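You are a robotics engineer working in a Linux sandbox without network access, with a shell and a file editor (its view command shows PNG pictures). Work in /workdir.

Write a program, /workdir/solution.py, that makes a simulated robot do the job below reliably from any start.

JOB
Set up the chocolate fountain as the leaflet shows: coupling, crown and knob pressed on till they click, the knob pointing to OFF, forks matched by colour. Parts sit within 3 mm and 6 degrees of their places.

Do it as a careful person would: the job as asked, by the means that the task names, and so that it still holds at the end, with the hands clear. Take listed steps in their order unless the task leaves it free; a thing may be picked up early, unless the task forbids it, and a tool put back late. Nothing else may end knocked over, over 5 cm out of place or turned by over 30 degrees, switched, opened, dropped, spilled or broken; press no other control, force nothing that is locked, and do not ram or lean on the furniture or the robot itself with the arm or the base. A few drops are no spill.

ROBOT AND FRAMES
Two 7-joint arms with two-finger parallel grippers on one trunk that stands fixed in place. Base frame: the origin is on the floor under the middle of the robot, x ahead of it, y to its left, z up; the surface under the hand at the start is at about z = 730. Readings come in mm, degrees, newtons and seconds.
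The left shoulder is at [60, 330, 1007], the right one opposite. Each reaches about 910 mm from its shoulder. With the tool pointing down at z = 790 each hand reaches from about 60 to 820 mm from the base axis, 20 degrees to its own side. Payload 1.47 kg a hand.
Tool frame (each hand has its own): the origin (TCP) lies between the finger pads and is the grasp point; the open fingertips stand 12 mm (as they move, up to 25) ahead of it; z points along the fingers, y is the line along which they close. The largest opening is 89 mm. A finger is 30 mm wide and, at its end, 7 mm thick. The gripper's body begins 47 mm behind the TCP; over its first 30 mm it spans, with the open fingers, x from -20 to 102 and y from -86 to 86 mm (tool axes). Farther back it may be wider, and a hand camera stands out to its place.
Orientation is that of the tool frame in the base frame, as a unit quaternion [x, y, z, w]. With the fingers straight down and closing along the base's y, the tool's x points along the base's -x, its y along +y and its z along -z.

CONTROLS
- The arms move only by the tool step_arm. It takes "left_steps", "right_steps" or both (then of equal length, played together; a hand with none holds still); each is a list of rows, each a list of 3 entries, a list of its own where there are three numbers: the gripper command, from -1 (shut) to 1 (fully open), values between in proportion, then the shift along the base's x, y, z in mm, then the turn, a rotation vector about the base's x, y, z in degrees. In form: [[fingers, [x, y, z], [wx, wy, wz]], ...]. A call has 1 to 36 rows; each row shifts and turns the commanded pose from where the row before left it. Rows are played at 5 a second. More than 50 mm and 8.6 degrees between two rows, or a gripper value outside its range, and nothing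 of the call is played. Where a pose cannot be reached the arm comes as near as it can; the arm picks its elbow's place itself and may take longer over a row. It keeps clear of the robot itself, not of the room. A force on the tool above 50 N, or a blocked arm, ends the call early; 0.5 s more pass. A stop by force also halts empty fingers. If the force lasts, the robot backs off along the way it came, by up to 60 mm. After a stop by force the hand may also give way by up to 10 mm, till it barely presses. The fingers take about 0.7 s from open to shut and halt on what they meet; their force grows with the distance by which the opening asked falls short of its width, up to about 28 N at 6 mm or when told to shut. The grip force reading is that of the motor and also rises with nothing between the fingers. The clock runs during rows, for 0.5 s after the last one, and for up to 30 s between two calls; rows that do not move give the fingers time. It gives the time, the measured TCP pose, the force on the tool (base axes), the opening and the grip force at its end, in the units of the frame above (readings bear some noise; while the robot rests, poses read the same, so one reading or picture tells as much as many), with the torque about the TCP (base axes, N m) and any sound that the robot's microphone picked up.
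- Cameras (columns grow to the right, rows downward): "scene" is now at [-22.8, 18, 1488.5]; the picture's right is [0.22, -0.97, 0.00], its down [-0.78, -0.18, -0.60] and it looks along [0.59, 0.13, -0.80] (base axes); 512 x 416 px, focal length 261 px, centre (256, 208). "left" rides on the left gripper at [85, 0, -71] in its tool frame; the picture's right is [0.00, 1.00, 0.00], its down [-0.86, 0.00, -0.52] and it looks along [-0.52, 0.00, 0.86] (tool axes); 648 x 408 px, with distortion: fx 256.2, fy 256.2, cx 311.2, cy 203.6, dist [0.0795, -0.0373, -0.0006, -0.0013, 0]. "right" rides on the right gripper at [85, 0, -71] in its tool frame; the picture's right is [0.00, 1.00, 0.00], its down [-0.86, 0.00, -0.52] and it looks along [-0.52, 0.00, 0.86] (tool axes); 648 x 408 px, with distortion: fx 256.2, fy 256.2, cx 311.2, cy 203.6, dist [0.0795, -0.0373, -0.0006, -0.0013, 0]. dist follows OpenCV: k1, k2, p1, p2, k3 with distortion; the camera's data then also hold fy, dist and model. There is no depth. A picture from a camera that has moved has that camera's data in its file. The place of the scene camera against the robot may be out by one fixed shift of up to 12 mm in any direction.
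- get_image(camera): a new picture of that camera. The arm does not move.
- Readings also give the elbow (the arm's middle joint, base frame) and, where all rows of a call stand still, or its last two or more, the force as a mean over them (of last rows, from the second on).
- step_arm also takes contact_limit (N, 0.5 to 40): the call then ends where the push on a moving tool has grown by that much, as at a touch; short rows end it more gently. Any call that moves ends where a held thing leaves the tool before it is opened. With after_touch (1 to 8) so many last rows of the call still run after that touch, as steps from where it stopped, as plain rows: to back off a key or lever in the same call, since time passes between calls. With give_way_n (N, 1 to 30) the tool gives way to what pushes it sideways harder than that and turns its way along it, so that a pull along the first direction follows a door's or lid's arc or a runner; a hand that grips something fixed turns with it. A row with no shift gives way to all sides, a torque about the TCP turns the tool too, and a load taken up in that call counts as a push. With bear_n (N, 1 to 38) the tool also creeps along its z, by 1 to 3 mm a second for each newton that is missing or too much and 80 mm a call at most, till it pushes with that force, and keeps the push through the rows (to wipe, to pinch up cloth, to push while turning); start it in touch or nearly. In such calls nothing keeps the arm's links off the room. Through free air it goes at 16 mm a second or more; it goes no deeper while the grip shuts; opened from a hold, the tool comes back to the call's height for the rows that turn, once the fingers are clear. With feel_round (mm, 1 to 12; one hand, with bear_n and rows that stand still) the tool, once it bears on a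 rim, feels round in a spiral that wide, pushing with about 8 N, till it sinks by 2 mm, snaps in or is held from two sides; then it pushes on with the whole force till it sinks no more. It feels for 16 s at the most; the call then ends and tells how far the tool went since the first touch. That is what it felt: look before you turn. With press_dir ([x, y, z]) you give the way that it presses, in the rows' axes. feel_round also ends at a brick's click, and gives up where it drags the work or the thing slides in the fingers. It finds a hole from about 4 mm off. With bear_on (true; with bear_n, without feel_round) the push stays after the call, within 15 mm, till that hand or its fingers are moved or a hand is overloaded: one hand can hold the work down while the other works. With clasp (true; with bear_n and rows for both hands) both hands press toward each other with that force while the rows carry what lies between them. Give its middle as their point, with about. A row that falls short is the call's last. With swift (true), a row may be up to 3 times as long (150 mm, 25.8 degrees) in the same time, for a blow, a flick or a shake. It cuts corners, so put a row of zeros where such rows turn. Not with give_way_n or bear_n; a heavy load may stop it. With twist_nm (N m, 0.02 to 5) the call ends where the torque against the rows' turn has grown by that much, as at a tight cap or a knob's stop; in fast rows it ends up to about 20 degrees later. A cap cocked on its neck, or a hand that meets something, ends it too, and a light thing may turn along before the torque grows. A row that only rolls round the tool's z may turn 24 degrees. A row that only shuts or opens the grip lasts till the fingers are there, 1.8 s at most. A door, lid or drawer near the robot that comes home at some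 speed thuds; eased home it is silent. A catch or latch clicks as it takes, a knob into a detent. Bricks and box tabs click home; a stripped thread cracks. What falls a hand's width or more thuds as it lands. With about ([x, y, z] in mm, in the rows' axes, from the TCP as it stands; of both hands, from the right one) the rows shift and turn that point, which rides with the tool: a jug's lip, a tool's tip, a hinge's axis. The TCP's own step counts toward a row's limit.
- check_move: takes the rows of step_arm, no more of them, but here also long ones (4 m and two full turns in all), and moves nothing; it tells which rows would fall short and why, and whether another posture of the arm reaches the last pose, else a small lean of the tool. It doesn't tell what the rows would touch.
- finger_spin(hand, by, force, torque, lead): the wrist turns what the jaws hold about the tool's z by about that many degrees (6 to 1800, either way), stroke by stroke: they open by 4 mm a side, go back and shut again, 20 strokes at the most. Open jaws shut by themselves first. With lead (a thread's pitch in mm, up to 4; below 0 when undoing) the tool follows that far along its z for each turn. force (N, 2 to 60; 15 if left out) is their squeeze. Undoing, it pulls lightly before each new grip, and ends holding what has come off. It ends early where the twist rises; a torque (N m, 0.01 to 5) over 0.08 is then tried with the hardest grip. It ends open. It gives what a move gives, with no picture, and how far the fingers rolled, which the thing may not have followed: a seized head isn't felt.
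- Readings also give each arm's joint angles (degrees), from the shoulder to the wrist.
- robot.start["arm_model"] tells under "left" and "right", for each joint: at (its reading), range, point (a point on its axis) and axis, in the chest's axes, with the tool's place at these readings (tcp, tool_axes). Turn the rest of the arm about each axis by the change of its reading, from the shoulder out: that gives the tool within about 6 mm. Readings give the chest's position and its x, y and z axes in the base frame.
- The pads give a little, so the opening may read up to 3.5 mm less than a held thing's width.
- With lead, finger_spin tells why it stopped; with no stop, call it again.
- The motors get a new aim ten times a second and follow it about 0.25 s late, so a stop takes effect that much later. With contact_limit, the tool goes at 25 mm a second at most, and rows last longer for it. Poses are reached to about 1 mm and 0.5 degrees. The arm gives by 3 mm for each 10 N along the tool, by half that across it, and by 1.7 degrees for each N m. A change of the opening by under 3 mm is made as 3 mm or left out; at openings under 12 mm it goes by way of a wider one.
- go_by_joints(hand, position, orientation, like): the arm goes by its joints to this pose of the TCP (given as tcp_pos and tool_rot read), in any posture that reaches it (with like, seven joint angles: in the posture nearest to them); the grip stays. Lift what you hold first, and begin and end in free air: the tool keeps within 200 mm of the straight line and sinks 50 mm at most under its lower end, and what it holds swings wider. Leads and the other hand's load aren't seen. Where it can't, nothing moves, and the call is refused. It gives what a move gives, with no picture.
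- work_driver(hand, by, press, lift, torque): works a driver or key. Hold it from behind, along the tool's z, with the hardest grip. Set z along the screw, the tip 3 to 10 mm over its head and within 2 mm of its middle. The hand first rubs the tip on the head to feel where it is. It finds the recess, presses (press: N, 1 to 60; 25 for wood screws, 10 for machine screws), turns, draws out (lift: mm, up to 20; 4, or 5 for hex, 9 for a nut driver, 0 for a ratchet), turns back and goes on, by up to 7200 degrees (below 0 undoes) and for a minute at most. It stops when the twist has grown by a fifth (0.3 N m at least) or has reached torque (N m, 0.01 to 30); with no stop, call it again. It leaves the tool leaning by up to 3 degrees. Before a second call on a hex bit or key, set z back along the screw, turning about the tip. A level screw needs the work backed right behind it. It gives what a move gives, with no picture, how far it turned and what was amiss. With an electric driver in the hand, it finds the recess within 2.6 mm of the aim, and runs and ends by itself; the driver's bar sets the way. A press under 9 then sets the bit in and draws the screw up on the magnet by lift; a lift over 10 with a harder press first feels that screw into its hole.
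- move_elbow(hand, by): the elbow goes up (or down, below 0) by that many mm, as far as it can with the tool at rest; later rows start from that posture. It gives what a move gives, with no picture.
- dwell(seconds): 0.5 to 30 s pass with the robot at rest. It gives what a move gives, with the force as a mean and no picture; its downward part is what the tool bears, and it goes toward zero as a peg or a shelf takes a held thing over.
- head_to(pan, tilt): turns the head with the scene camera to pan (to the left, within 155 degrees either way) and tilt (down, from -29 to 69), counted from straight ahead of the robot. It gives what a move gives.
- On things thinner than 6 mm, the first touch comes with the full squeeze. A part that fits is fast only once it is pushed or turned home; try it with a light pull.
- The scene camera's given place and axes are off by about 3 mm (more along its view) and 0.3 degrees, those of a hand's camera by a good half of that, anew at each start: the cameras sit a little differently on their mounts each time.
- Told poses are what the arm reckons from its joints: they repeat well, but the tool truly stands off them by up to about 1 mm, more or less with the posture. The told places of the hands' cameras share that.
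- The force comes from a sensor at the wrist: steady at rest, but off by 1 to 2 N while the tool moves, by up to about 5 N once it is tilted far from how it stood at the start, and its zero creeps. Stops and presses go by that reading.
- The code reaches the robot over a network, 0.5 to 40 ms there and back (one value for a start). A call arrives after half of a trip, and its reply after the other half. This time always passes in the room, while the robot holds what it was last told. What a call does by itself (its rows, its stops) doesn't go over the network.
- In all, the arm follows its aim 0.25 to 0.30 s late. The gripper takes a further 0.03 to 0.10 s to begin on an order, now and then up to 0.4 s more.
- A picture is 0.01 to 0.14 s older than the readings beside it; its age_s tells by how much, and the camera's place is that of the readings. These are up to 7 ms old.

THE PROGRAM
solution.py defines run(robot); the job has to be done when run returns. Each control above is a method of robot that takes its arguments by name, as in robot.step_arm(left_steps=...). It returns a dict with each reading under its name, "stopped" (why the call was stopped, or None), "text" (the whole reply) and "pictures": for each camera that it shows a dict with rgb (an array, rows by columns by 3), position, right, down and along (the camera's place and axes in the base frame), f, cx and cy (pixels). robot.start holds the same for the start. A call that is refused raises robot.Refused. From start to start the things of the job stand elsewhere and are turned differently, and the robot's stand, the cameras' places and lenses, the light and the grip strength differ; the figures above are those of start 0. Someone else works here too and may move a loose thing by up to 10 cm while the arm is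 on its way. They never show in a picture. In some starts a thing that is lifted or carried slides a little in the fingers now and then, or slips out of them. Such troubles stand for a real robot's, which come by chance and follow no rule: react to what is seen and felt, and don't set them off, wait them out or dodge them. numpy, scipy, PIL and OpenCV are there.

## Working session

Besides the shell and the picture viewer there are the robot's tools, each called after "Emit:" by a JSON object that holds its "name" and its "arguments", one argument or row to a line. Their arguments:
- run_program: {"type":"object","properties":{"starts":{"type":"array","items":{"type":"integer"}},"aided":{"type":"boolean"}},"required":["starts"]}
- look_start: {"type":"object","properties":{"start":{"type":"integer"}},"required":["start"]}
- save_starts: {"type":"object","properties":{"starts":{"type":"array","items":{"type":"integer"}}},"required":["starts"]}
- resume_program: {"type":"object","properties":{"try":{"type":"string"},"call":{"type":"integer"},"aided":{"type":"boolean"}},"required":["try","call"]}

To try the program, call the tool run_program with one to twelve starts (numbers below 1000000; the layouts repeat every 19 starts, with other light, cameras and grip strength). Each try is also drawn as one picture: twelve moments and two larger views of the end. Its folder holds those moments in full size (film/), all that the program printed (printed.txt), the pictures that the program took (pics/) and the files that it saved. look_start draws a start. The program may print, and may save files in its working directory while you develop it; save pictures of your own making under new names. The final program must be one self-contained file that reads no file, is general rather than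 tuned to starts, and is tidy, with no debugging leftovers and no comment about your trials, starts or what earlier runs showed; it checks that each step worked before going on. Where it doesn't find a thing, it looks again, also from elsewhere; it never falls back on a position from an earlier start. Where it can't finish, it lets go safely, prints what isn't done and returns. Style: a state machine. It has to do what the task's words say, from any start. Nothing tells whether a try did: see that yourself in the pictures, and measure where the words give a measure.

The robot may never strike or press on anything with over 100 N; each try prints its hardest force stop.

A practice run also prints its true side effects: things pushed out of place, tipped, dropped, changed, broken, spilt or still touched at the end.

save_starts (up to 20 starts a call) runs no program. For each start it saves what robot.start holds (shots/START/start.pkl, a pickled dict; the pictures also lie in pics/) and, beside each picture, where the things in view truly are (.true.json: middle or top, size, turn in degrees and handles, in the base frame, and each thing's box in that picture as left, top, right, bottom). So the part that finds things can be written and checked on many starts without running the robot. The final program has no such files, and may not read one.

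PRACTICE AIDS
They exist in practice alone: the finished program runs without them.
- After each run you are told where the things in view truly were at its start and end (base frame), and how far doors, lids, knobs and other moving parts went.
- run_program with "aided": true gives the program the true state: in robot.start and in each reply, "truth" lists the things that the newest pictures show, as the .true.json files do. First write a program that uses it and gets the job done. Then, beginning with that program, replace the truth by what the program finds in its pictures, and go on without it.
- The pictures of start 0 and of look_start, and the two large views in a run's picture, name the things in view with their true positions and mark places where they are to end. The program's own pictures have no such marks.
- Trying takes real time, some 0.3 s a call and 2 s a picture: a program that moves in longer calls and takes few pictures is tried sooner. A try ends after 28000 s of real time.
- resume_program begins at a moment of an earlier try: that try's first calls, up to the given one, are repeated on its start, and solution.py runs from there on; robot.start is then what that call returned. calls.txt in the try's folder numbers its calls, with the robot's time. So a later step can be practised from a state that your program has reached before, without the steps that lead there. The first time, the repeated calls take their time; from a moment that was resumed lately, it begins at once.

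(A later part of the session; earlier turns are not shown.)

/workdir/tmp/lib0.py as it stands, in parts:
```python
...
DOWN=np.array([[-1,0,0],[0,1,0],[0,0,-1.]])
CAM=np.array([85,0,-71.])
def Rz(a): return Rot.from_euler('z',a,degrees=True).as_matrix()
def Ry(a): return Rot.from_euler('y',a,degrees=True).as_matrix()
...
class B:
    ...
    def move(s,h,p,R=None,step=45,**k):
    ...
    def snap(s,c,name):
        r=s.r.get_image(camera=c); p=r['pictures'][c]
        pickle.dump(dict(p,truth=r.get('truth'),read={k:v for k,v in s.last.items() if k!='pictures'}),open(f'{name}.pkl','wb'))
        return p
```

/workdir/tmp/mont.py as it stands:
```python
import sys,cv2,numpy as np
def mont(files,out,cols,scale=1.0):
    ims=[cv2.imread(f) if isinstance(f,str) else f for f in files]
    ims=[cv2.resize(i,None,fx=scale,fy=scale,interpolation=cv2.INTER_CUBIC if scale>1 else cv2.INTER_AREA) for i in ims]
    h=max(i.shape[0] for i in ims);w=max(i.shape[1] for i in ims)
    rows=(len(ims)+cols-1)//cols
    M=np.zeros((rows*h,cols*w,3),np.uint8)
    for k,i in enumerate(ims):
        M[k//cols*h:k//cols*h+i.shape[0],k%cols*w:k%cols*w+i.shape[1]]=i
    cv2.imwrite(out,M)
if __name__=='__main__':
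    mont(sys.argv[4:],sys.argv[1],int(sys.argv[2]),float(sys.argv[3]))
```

View /workdir/tmp/a.png

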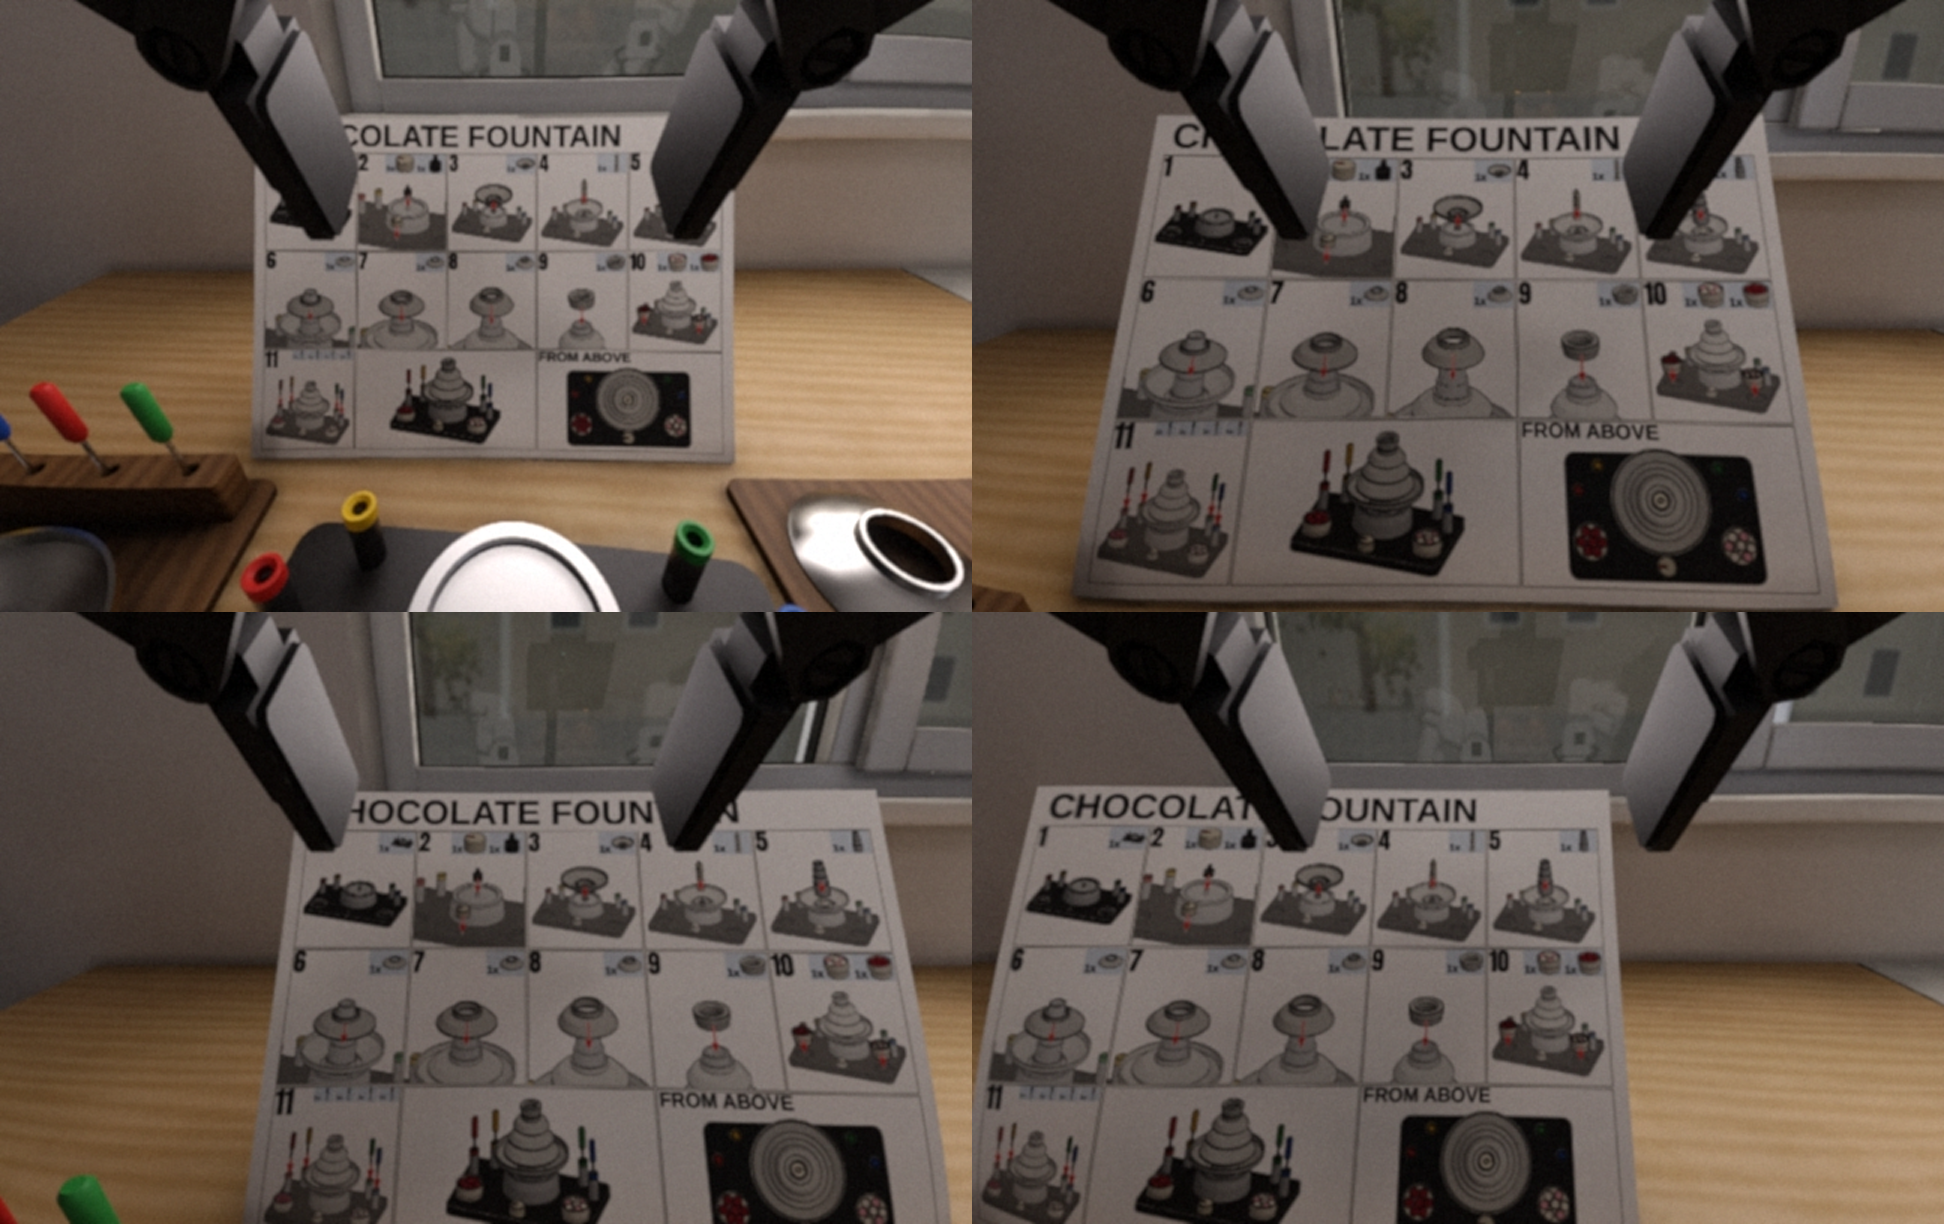

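View /workdir/tmp/b.png

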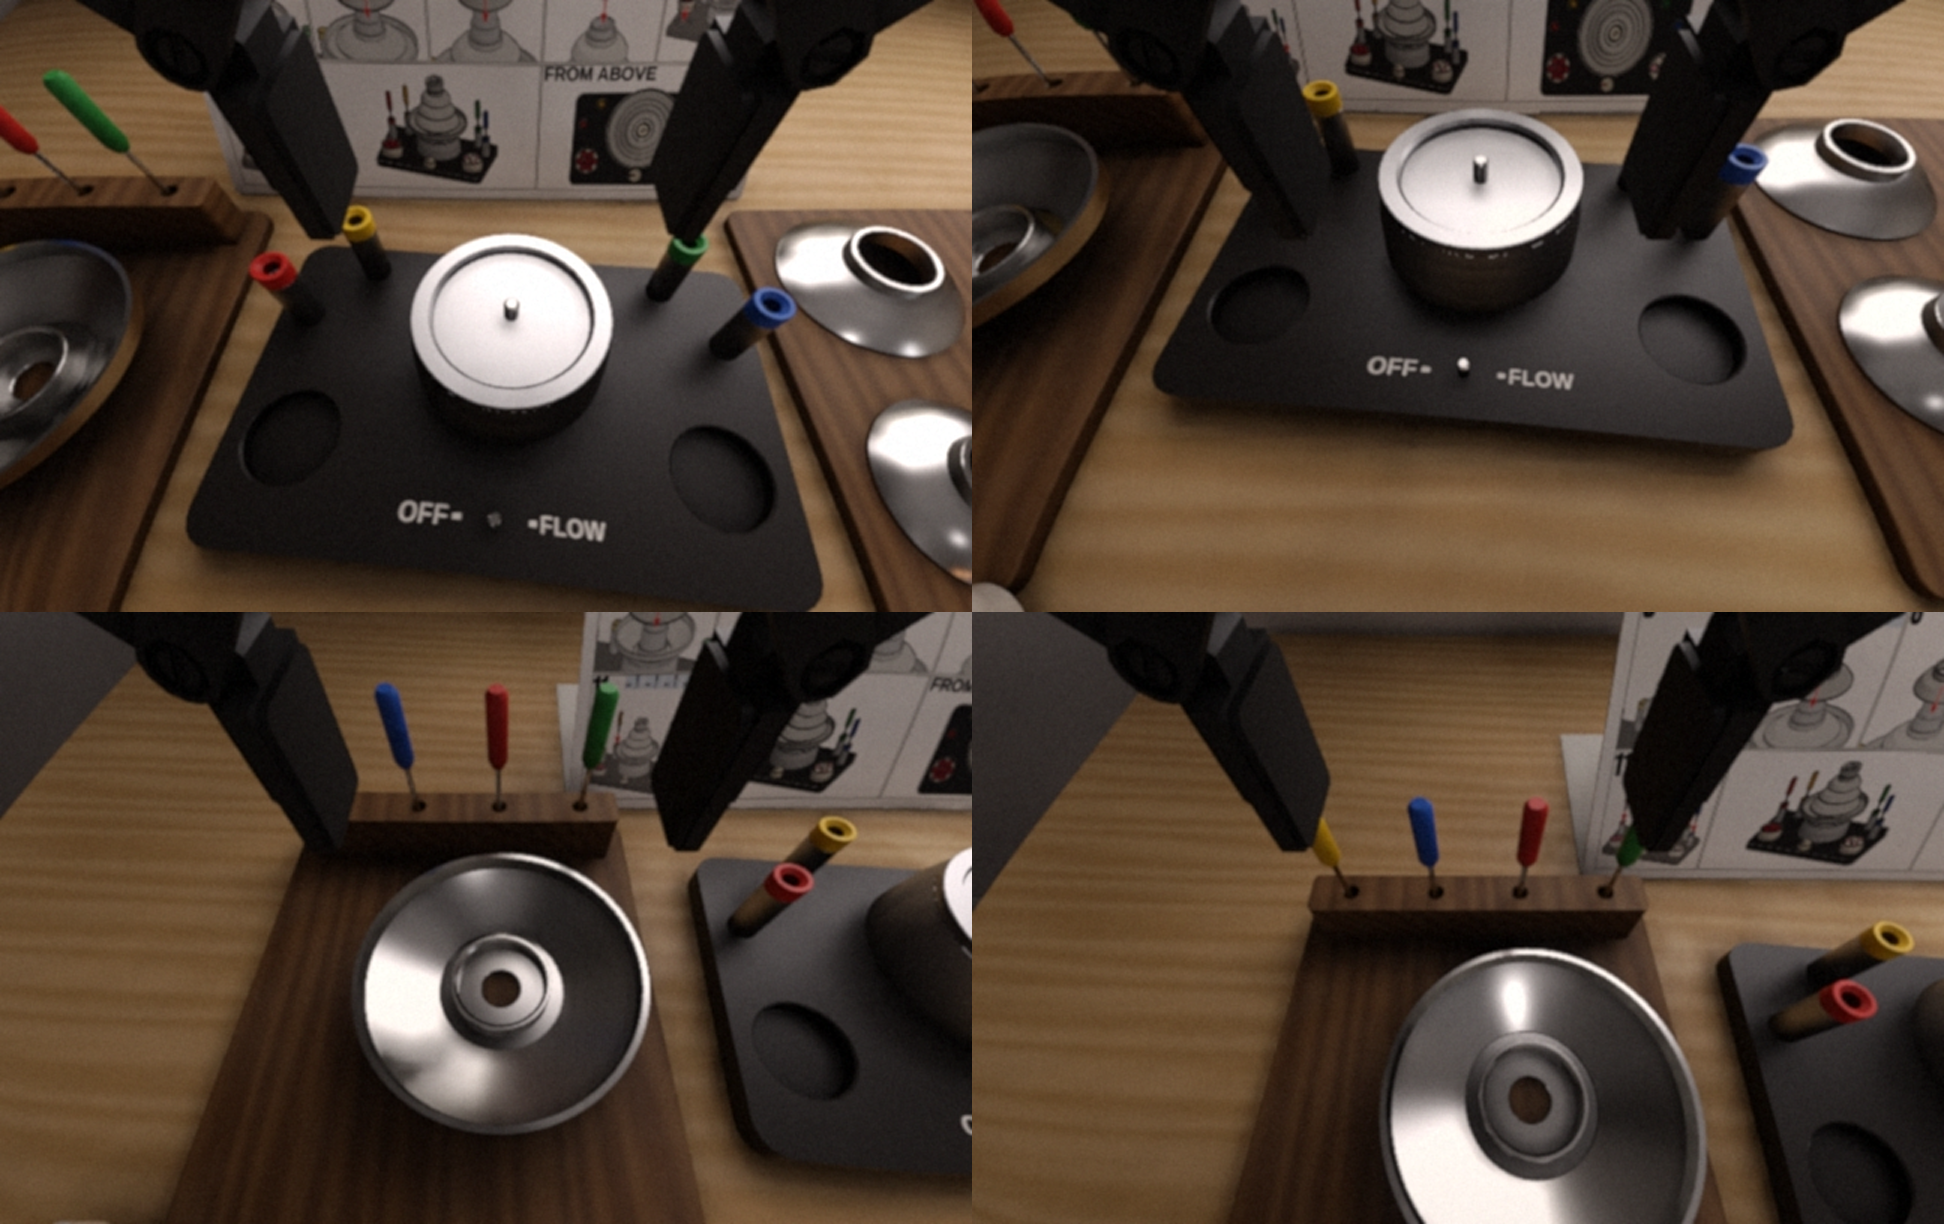

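```bash
cd /workdir; cat >> tmp/lib0.py <<'E'
    def look(s,h,target,dist,elev,az=0,off=-12):
        # camera at given elevation (90 = straight down); az = direction of view in the horizontal plane
        d=np.array([np.cos(np.radians(elev))*np.cos(np.radians(az)),np.cos(np.radians(elev))*np.sin(np.radians(az)),-np.sin(np.radians(elev))])
        R=Rz(az)@Ry(elev-58.8+off)@DOWN
        c=np.array(target)-d*dist
        p=c-R@CAM
        return s.move(h,p,R)
E
cat tmp/lib0.py > solution.py; cat >> solution.py <<'E'
def run(robot):
    b=B(robot)
    b.move('left',[440,350,1050],DOWN)
    h='right'
    def L(name,t,d,e,az=0,up=True):
        b.look(h,t,d,e,az); b.snap(h,name)
    L('coup0',[357,-70,740],125,85)
    L('knob0',[439,-167,749],125,85)
    L('knob1',[439,-167,749],135,60)
    b.move(h,[400,-150,900],DOWN)
    L('coup1',[357,-70,740],140,60,90)
    b.move(h,[400,-150,930])
    L('coup2',[357,-70,740],140,55,0)
    b.move(h,[400,-150,930],DOWN)
    L('crown0',[518,-183,749],135,80)
    L('small0',[399,-293,749],150,80)
    b.move(h,[450,-200,950],DOWN)
    L('mid0',[502,-80,753],160,80)
    L('large0',[635,-90,753],170,80)
    b.move(h,[550,-200,980],DOWN)
    L('tower0',[671,-303,855],140,90)
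    L('auger0',[550,-240,850],135,85)
    b.move(h,[450,-240,980],DOWN)
    L('auger1',[550,-240,800],200,40)
    L('tower1',[671,-303,800],250,40,-20)
    b.move(h,[440,-300,1050],DOWN)
    h='left'
    b.move(h,[500,160,1000],DOWN)
    L('shaft0',[575,160,800],135,80)
    L('stem0',[490,165,750],135,80)
    L('stem1',[490,165,750],150,50)
    L('shaft1',[575,160,800],150,45)
E
```

```text
(no output)
```

Emit:
{"name": "run_program", "arguments": {
  "starts": [19],
  "aided": true
}}

```text
start 19: the program ran to its end; ended at 40 s after 43 calls; force stops 0; side effects: fo small on the floor; picture: runs/003_start19/film.png
truly, at the start (base frame, mm): fountain base middle [556.0, 160.0, 766.0], turned -95.0 degrees; fountain basin middle [562.0, 440.0, 759.0], turned -90.0 degrees; fountain auger middle [550.0, -240.0, 796.0], turned -90.0 degrees; fountain tower middle [671.0, -303.0, 793.0], turned -28.0 degrees; large tier middle [635.0, -90.0, 753.0], turned -90.0 degrees; middle tier middle [502.0, -80.0, 753.0], turned -90.0 degrees; small tier middle [399.0, -293.0, 749.0], turned -69.0 degrees; cup of raspberries middle [425.0, 610.0, 758.0], turned -101.0 degrees; cup of marshmallows middle [373.0, 352.0, 756.0], turned -120.0 degrees; fondue fork middle [679.0, 442.0, 801.0], turned -90.0 degrees; fondue fork middle [679.0, 554.0, 801.0], turned -90.0 degrees; fondue fork middle [679.0, 386.0, 801.0], turned -90.0 degrees; fondue fork middle [679.0, 498.0, 801.0], turned -90.0 degrees; drive coupling middle [357.0, -70.0, 740.0], turned 91.0 degrees; fountain crown middle [518.0, -183.0, 749.0], turned -161.0 degrees; control knob middle [439.0, -167.0, 749.0], turned 81.0 degrees
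truly, at the end (base frame, mm): fountain base middle [556.0, 160.0, 766.0], turned -95.0 degrees; fountain basin middle [562.0, 440.0, 759.0], turned -90.0 degrees; fountain auger middle [439.0, -343.0, 796.0], turned -121.0 degrees; fountain tower middle [652.0, -377.0, 793.0], turned 58.0 degrees; large tier middle [566.0, -225.0, 753.0], turned -108.0 degrees; middle tier middle [444.0, -176.0, 753.0], turned -107.0 degrees; cup of raspberries middle [425.0, 610.0, 758.0], turned -101.0 degrees; cup of marshmallows middle [373.0, 352.0, 756.0], turned -120.0 degrees; fondue fork middle [679.0, 442.0, 801.0], turned -90.0 degrees; fondue fork middle [679.0, 386.0, 801.0], turned -90.0 degrees; fondue fork middle [679.0, 498.0, 801.0], turned -90.0 degrees; drive coupling middle [350.0, -66.0, 740.0], turned 72.0 degrees; fountain crown middle [427.0, -279.0, 749.0], turned -179.0 degrees; control knob middle [356.0, -240.0, 749.0], turned 63.0 degrees; fountain leaflet middle [822.0, 173.0, 863.0], turned -91.0 degrees; tier board middle [468.0, -252.0, 741.0], turned -108.0 degrees
 -115.6] [-0.2 -0.1 -0.2] None [132.8, -97.2, -81.9, 139.7, -89.0, 90.2, -175.4] [] 10.8
right [377.8 -70.  809.5] err [ 0.4 -0.3  0.6] [-0.1  0.1 -0. ] None [136.8, -91.8, -81.7, 143.7, -100.0, 99.2, -81.4] [] 13.6
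right [ 400 -150  930] err [0.1 0.4 0.4] [ 0.5 -0.1  0.1] None [129.7, -90.7, -62.0, 130.4, -71.5, 111.0, -96.6] [] 14.9
right [ 567.1 -183.   798.3] err [ 0.4 -0.8 -0.7] [-0.6  0.1  0. ] None [139.2, -95.4, -79.7, 97.7, -86.3, 106.5, -122.0] [] 16.6
right [ 445.5 -293.   813. ] err [-0.7  1.1  1. ] [ 0.4 -0.4  0.1] None [107.2, -96.3, -78.7, 129.8, -79.7, 107.1, -121.5] [] 18.0
right [ 450 -200  950] err [ 0.6 -0.2  0.4] [ 0.   0.2 -0.3] None [123.1, -84.4, -62.8, 123.2, -69.2, 109.2, -108.3] [] 19.4
right [546.8 -80.  826.9] err [ 0.  -0.2 -0.6] [-0.2  0.1  0.1] None [151.6, -86.8, -83.0, 92.9, -77.9, 100.8, -114.0] [] 20.9
right [678.  -90.  836.7] err [-0.2 -0.3  0.6] [ 0.1  0.2 -0. ] None [174.9, -83.2, -86.8, 45.4, -81.1, 104.0, -138.2] [] 22.1
right [ 550 -200  980] err [-0.5  0.4 -1. ] [-0.1 -0.5 -0.1] None [133.3, -77.5, -67.2, 101.3, -72.8, 109.1, -119.9] [] 23.7
right [ 727.9 -303.   900. ] err [-37.9  20.9  15.6] [ 0.  -3.8  0. ] None [169.2, -75.2, -88.4, 27.2, -79.4, 118.5, -160.8] [] 25.4
right [ 603.2 -240.   894.8] err [ 0.1 -0.4  0.4] [0.1 0.3 0.1] None [141.6, -78.2, -81.9, 79.3, -69.2, 110.4, -134.7] [] 26.8
right [ 450 -240  980] err [ 0.5 -0.5 -0.5] [ 0.  -0.3  0.1] None [114.7, -78.3, -60.5, 122.9, -63.4, 106.9, -115.3] [] 28.4
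right [ 506.2 -240.   911.1] err [-0.1  0.1  0.7] [-0.3  0.3 -0.2] None [103.4, -86.7, -71.0, 145.4, -101.1, 87.5, -110.8] [] 29.7
right [ 593.8 -274.9  943.2] err [ 0.2 -0.1 -0.1] [ 0.2 -0.3  0. ] None [114.7, -79.7, -72.1, 126.2, -101.8, 93.4, -99.3] [] 31.0
right [ 440 -300 1050] err [-0.8  0.1 -0.1] [ 0.2 -0.2  0.3] None [110.6, -77.6, -50.7, 116.1, -58.4, 117.2, -121.3] [] 32.5
left [ 500  160 1000] err [ 0.4 -0.4  1.1] [ 0.2  0.1 -0.1] None [114.6, -19.9, -84.3, 111.1, -21.0, 72.3, -142.7] [] 34.2
left [624.1 160.  849.3] err [ 0.1 -0.3 -0.1] [-0.1 -0.   0. ] None [158.6, -51.2, -124.5, 81.6, -37.2, 77.0, -142.8] [] 35.8
left [539.1 165.  799.3] err [ 4.6 -1.1  6.7] [-0.9 -1.1  0.5] None [146.6, -43.2, -120.4, 108.2, -37.9, 61.2, -136.3] [] 37.0
left [498.3 165.  828.7] err [-5.   2.3 -7.8] [0.8 1.  0.1] None [134.6, -15.1, -115.7, 140.6, -57.6, 23.4, -112.2] [] 38.5
left [576.4 160.  879.1] err [ 0.6 -0.1  0.6] [ 0.1  0.1 -0.1] None [137.8, -20.2, -117.3, 127.0, -57.4, 29.3, -117.2] [] 39.7
```

```bash
cd /workdir; cat runs/003_start19/printed.txt | head -12; cat > tmp/pm.py <<'E'
import sys,pickle,cv2,numpy as np
sys.path.insert(0,'/workdir/tmp')
from mont import mont
out,cols,scale=sys.argv[1],int(sys.argv[2]),float(sys.argv[3])
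ims=[]
for f in sys.argv[4:]:
    p=pickle.load(open(f,'rb')); im=p['rgb'][:,:,::-1]
    if 'dist' in p: im=im[::-1,::-1]
    im=np.ascontiguousarray(im); cv2.putText(im,f.split('/')[-1][:-4],(5,im.shape[0]-8),0,.5,(0,255,255),1)
    ims.append(im)
mont(ims,out,cols,scale)
E
cd runs/003_start19; python3 ../../tmp/pm.py ../../tmp/a.png 3 1 coup0.pkl knob0.pkl knob1.pkl coup1.pkl coup2.pkl crown0.pkl small0.pkl mid0.pkl large0.pkl;  python3 ../../tmp/pm.py ../../tmp/b.png 3 1 tower0.pkl auger0.pkl auger1.pkl tower1.pkl shaft0.pkl stem0.pkl stem1.pkl shaft1.pkl
```

```text
left [ 440  350 1050] err [-0.6 -0.3 -0.2] [-0.1  0.   0.1] None [74.7, -44.6, -55.0, 120.2, -35.0, 89.3, -150.3] [] 1.4
right [411.1 -70.  774.8] err [-0.1 -0.2  0.1] [-0.2  0.1  0.1] None [25.5, 20.5, 8.0, 123.9, 6.5, 48.0, -151.7] [] 3.1
right [ 493.1 -167.   783.8] err [-0.2 -0.1  0.6] [ 0.3  0.2 -0. ] None [15.2, 23.9, 3.6, 116.1, 4.3, 53.7, -164.3] [] 4.3
right [ 468.3 -167.   812.1] err [-0.1 -0.1 -0.3] [-0.1 -0.5 -0.2] None [21.4, 5.1, 0.9, 143.7, -12.2, 21.4, -146.6] [] 5.7
right [ 400 -150  900] err [-0.1 -0.3 -0.3] [0.  0.2 0. ] None [23.7, -11.0, 4.0, 140.5, 1.1, 50.7, -153.0] [] 7.0
right [357.  -43.2 807.4] err [ 2.  -2.5  2.1] [-0.1  0.4 -2.4] None [132.5, -90.1, -84.7, 139.4, -86.5, 82.8, -175.4] [] 10.1
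right [ 400 -150  930] err [ -41.   100.  -115.6] [-0.2 -0.1 -0.2] None [132.8, -97.2, -81.9, 139.7, -89.0, 90.2, -175.4] [] 10.8
right [377.8 -70.  809.5] err [ 0.4 -0.3  0.6] [-0.1  0.1 -0. ] None [136.8, -91.8, -81.7, 143.7, -100.0, 99.2, -81.4] [] 13.6
right [ 400 -150  930] err [0.1 0.4 0.4] [ 0.5 -0.1  0.1] None [129.7, -90.7, -62.0, 130.4, -71.5, 111.0, -96.6] [] 14.9
right [ 567.1 -183.   798.3] err [ 0.4 -0.8 -0.7] [-0.6  0.1  0. ] None [139.2, -95.4, -79.7, 97.7, -86.3, 106.5, -122.0] [] 16.6
right [ 445.5 -293.   813. ] err [-0.7  1.1  1. ] [ 0.4 -0.4  0.1] None [107.2, -96.3, -78.7, 129.8, -79.7, 107.1, -121.5] [] 18.0
right [ 450 -200  950] err [ 0.6 -0.2  0.4] [ 0.   0.2 -0.3] None [123.1, -84.4, -62.8, 123.2, -69.2, 109.2, -108.3] [] 19.4
```

View /workdir/tmp/a.png

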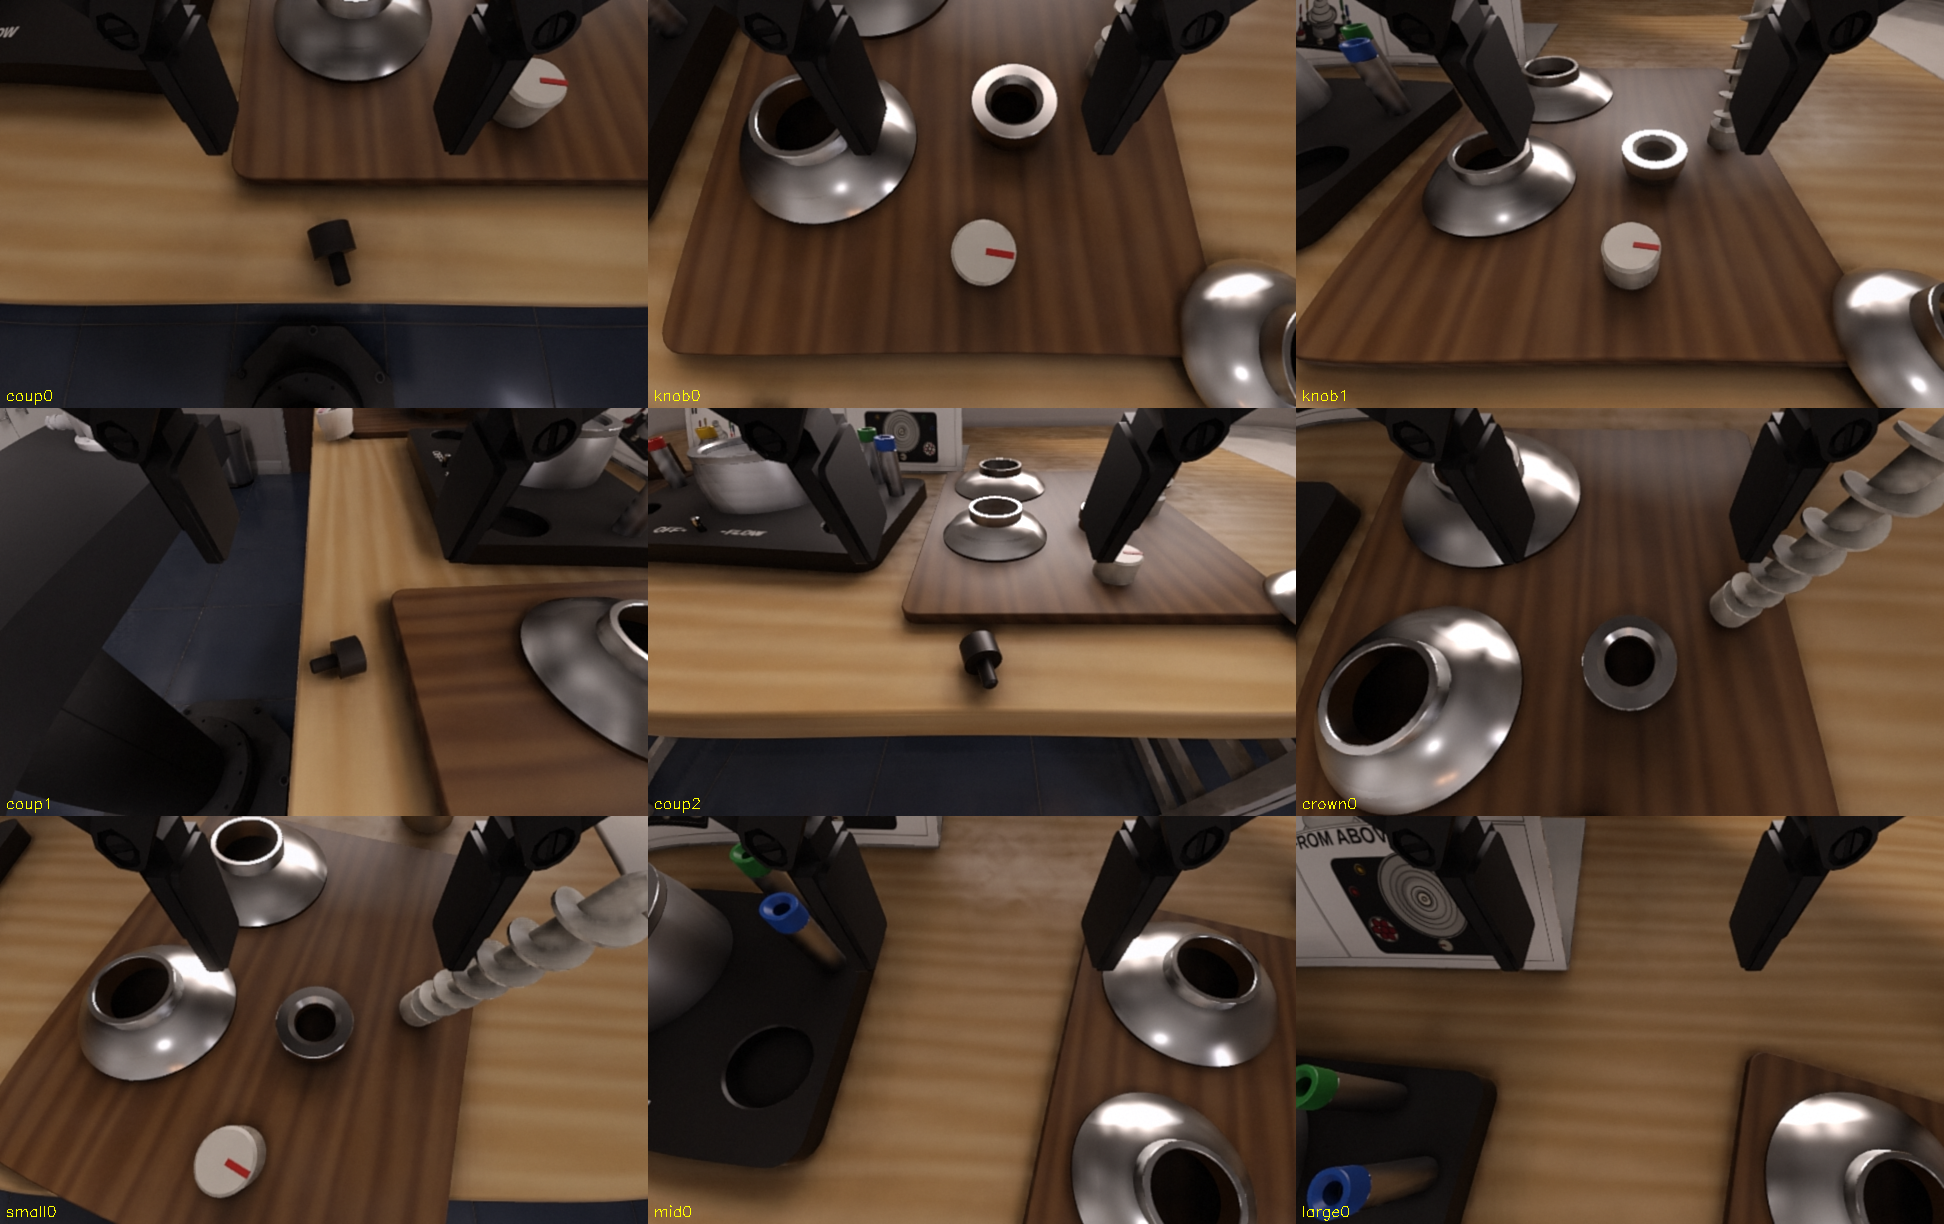

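View /workdir/tmp/b.png

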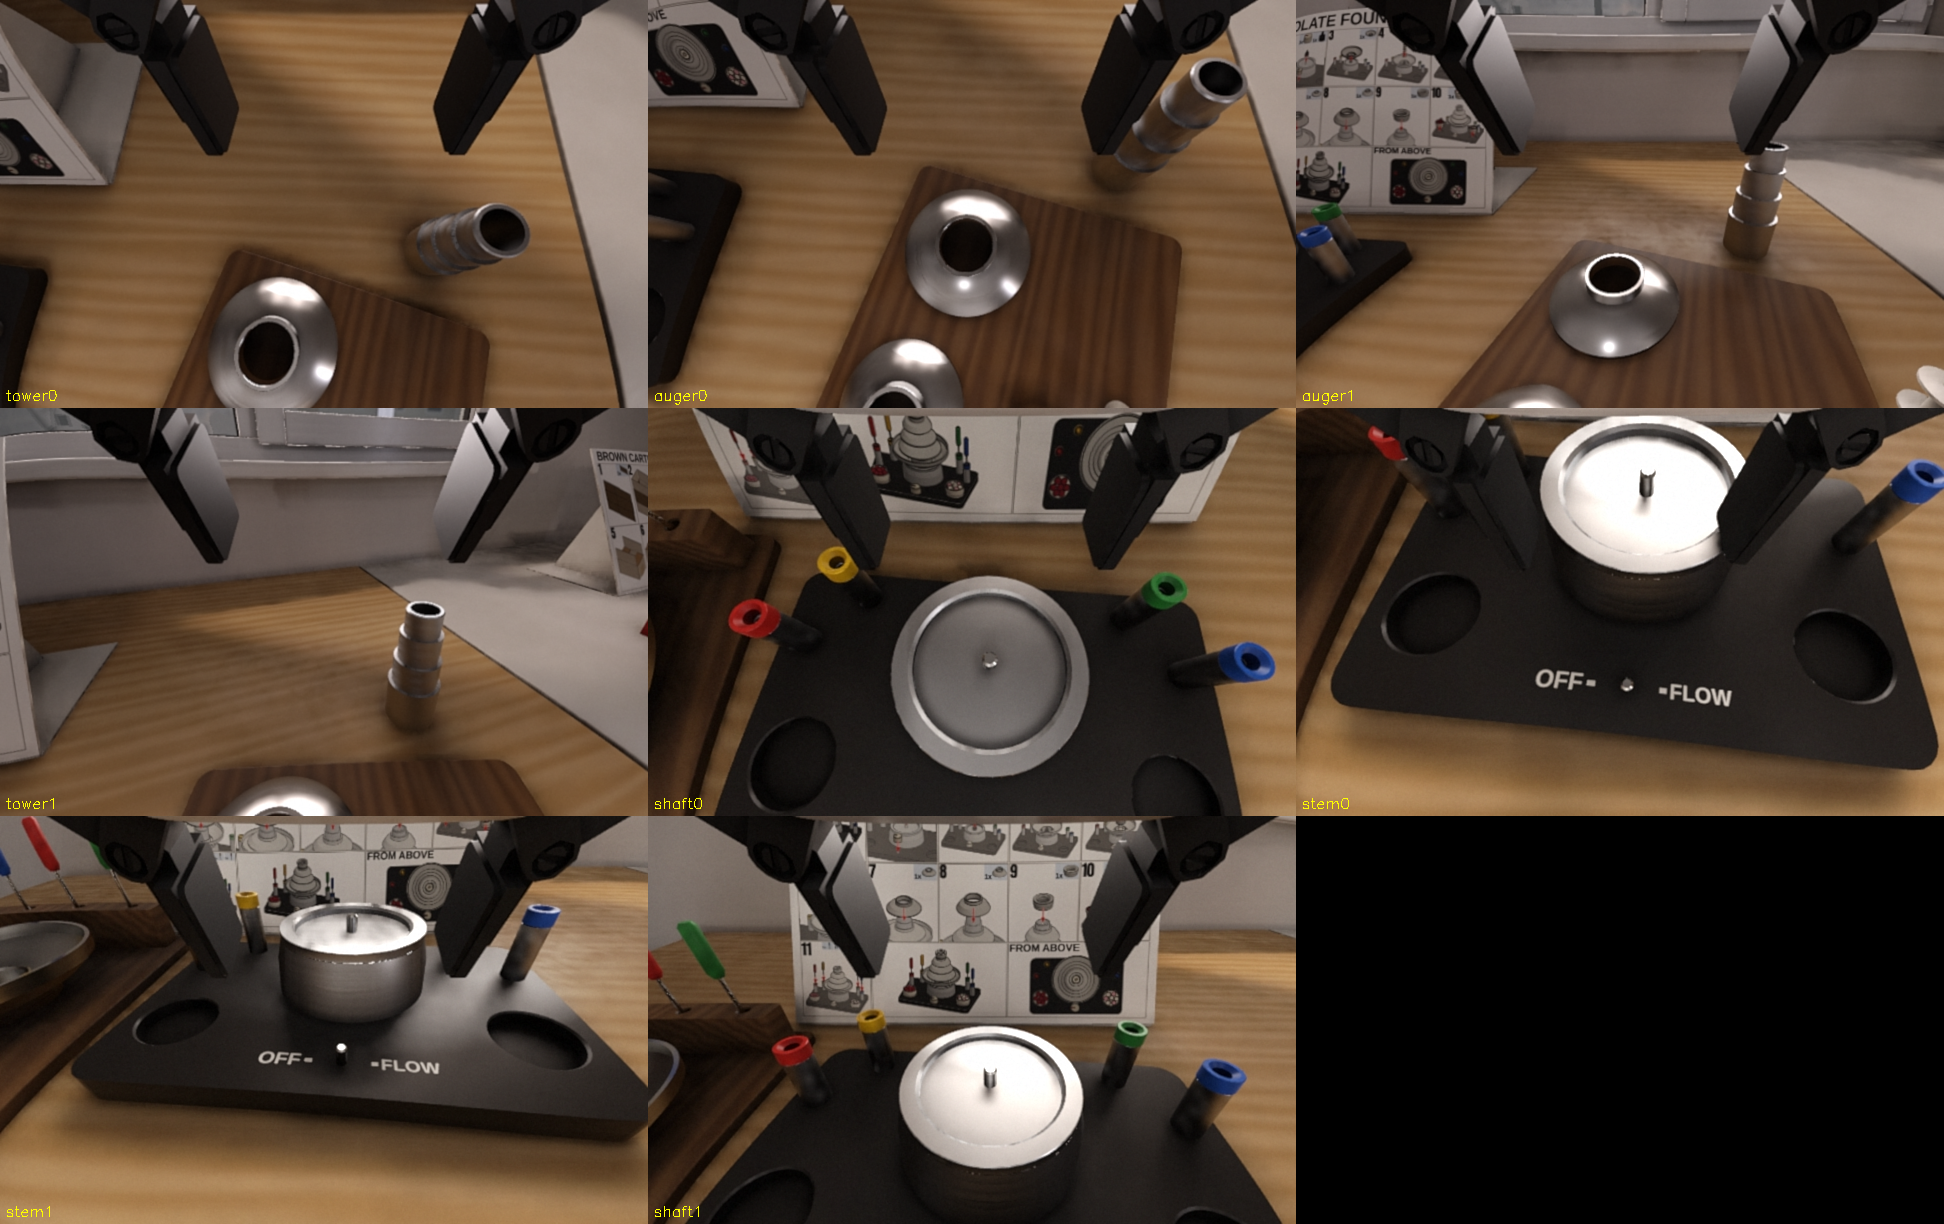

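```bash
cd /workdir; python3 - <<'E'
import pickle,numpy as np
for s in range(19):
    d=pickle.load(open(f'shots/{s}/start.pkl','rb'))
    p=d['pictures']
    print(s,d['left_tcp_pos'],d['left_tool_rot'],np.round(d['left_joint angles']).astype(int).tolist(),d['right_tcp_pos'],np.round(d['right_joint angles']).astype(int).tolist(),d['head pan, tilt'],p['scene']['f'],p['left']['f'],p['left']['cx'],p['left']['cy'],p['right']['f'],p['left']['rgb'].shape,p['left'].get('dist'))
E
python3 - <<'E'
import cv2,sys
sys.path.insert(0,'/workdir/tmp')
from mont import mont
mont([cv2.imread(f'/workdir/shots/{s}/pics/000_right.png')[::-1,::-1] for s in range(1,13)],'/workdir/tmp/a.png',3,1)
mont([cv2.imread(f'/workdir/shots/{s}/pics/000_left.png')[::-1,::-1] for s in range(1,13)],'/workdir/tmp/b.png',3,1)
E
```

```text
0 [438.5, 239.4, 1007.3] [0.0, 1.0, 0.0, 0.001] [76, -30, -52, 126, -25, 75, -145] [439.4, -145.3, 1010.7] [83, -18, -51, 121, -15, 71, -142] [12.8, 53.1] 260.7 256.2 311.2 203.6 256.2 (408, 648, 3) [ 0.0795 -0.0373 -0.0006 -0.0013  0.    ]
1 [399.5, 234.1, 1050.2] [0.0, 1.0, 0.0, 0.0] [69, -35, -40, 126, -22, 83, -143] [441.9, -137.9, 1056.1] [65, -13, -34, 113, -7, 77, -147] [8.1, 53.6] 252.0 256.2 311.2 203.6 256.2 (408, 648, 3) [ 0.0795 -0.0373 -0.0006 -0.0013  0.    ]
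2 [458.7, 273.7, 1021.9] [0.0, 1.0, 0.0, 0.002] [90, -43, -62, 120, -37, 85, -140] [453.4, -205.4, 1024.8] [94, -33, -62, 119, -30, 80, -137] [3.2, 52.1] 192.9 256.2 311.2 203.6 256.2 (408, 648, 3) [ 0.0795 -0.0373 -0.0006 -0.0013  0.    ]
3 [424.3, 185.5, 1065.3] [-0.001, 1.0, 0.0, 0.0] [39, -18, -15, 118, -4, 79, -154] [428.6, -174.6, 1076.5] [84, -26, -49, 114, -19, 84, -140] [2.2, 53.3] 249.8 256.2 311.2 203.6 256.2 (408, 648, 3) [ 0.0795 -0.0373 -0.0006 -0.0013  0.    ]
4 [431.1, 334.2, 1061.5] [0.0, 1.0, -0.001, 0.0] [-56, -31, 42, 121, 20, 83, 160] [383.4, -83.5, 1084.4] [46, -14, -8, 112, -2, 82, -141] [14.2, 54.8] 193.4 256.2 311.2 203.6 256.2 (408, 648, 3) [ 0.0795 -0.0373 -0.0006 -0.0013  0.    ]
5 [426.8, 177.6, 1038.9] [0.0, 1.0, 0.0, 0.0] [39, -16, -15, 121, -4, 75, -154] [434.3, -160.4, 1006.8] [83, -22, -51, 123, -18, 72, -141] [3.8, 49.3] 203.8 256.2 311.2 203.6 256.2 (408, 648, 3) [ 0.0795 -0.0373 -0.0006 -0.0013  0.    ]
6 [425.0, 183.5, 1029.6] [0.0, 1.0, 0.0, 0.0] [39, -17, -15, 124, -5, 73, -154] [421.9, -188.9, 1066.1] [82, -29, -48, 118, -21, 84, -139] [0.3, 53.9] 261.1 256.2 311.2 203.6 256.2 (408, 648, 3) [ 0.0795 -0.0373 -0.0006 -0.0013  0.    ]
7 [434.8, 159.4, 1050.9] [-0.001, 1.0, 0.0, 0.0] [40, -14, -14, 117, -3, 76, -152] [567.0, -235.4, 993.1] [-58, 39, 89, 101, -39, 81, -142] [3.5, 45.4] 251.6 256.2 311.2 203.6 256.2 (408, 648, 3) [ 0.0795 -0.0373 -0.0006 -0.0013  0.    ]
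8 [415.3, 204.5, 1090.9] [0.0, 1.0, 0.0, 0.0] [82, -32, -46, 115, -23, 89, -139] [366.8, -136.2, 1078.6] [59, -24, -21, 120, -8, 82, -140] [3.3, 55.8] 217.2 256.2 311.2 203.6 256.2 (408, 648, 3) [ 0.0795 -0.0373 -0.0006 -0.0013  0.    ]
9 [313.8, 640.1, 1091.1] [0.0, 1.0, 0.0, 0.0] [-32, -16, -16, 112, -4, 83, 133] [383.8, -79.9, 1085.8] [43, -13, -5, 111, -1, 82, -141] [6.9, 54.8] 264.3 256.2 311.2 203.6 256.2 (408, 648, 3) [ 0.0795 -0.0373 -0.0006 -0.0013  0.    ]
10 [427.0, 177.5, 1001.1] [0.0, 1.0, 0.0, 0.001] [39, -16, -15, 127, -4, 68, -154] [419.1, -195.7, 1027.6] [80, -31, -49, 124, -23, 78, -139] [4.3, 51.6] 258.2 256.2 311.2 203.6 256.2 (408, 648, 3) [ 0.0795 -0.0373 -0.0006 -0.0013  0.    ]
11 [359.9, 154.0, 1087.1] [0.001, 1.0, 0.0, 0.0] [64, -29, -25, 121, -12, 85, -138] [442.5, -136.6, 1017.3] [65, -12, -35, 119, -7, 71, -147] [6.3, 51.6] 195.5 256.2 311.2 203.6 256.2 (408, 648, 3) [ 0.0795 -0.0373 -0.0006 -0.0013  0.    ]
12 [460.8, 343.4, 1034.3] [-0.002, 1.0, -0.001, 0.001] [-57, -24, 47, 121, 18, 76, 163] [383.3, -80.5, 1085.2] [44, -14, -5, 112, -1, 82, -141] [3.8, 52.0] 259.5 256.2 311.2 203.6 256.2 (408, 648, 3) [ 0.0795 -0.0373 -0.0006 -0.0013  0.    ]
13 [445.3, 125.0, 990.1] [0.0, 1.0, 0.0, 0.0] [40, -7, -12, 121, -2, 66, -151] [412.8, -207.7, 1091.4] [81, -33, -45, 116, -23, 89, -139] [3.4, 45.9] 219.5 256.2 311.2 203.6 256.2 (408, 648, 3) [ 0.0795 -0.0373 -0.0006 -0.0013  0.    ]
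14 [400.4, 231.7, 1059.8] [0.0, 1.0, 0.001, 0.001] [82, -42, -47, 123, -29, 88, -135] [451.2, -104.6, 1044.9] [30, -5, 0, 110, 0, 75, -150] [13.6, 49.9] 207.5 256.2 311.2 203.6 256.2 (408, 648, 3) [ 0.0795 -0.0373 -0.0006 -0.0013  0.    ]
15 [435.7, 155.2, 989.8] [0.0, 1.0, 0.001, -0.001] [39, -12, -13, 125, -3, 66, -153] [615.5, -225.2, 984.9] [-29, 25, 50, 90, -20, 74, -156] [6.6, 55.4] 220.5 256.2 311.2 203.6 256.2 (408, 648, 3) [ 0.0795 -0.0373 -0.0006 -0.0013  0.    ]
16 [468.1, 324.8, 1019.7] [0.001, 1.0, 0.001, 0.0] [73, -31, -59, 121, -27, 78, -156] [445.6, -124.3, 1014.2] [42, -8, -13, 117, -2, 70, -150] [11.7, 55.1] 230.5 256.2 311.2 203.6 256.2 (408, 648, 3) [ 0.0795 -0.0373 -0.0006 -0.0013  0.    ]
17 [422.4, 274.9, 1029.2] [0.0, 1.0, -0.001, 0.001] [31, -23, -19, 128, -8, 74, -164] [447.1, -118.8, 994.6] [37, -6, -8, 119, -1, 67, -151] [11.1, 52.3] 240.5 256.2 311.2 203.6 256.2 (408, 648, 3) [ 0.0795 -0.0373 -0.0006 -0.0013  0.    ]
18 [451.2, 309.4, 1018.9] [0.001, 1.0, 0.0, 0.001] [72, -34, -56, 124, -28, 79, -152] [376.3, -108.4, 1079.3] [48, -18, -11, 117, -3, 81, -142] [11.6, 56.6] 195.2 256.2 311.2 203.6 256.2 (408, 648, 3) [ 0.0795 -0.0373 -0.0006 -0.0013  0.    ]
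```

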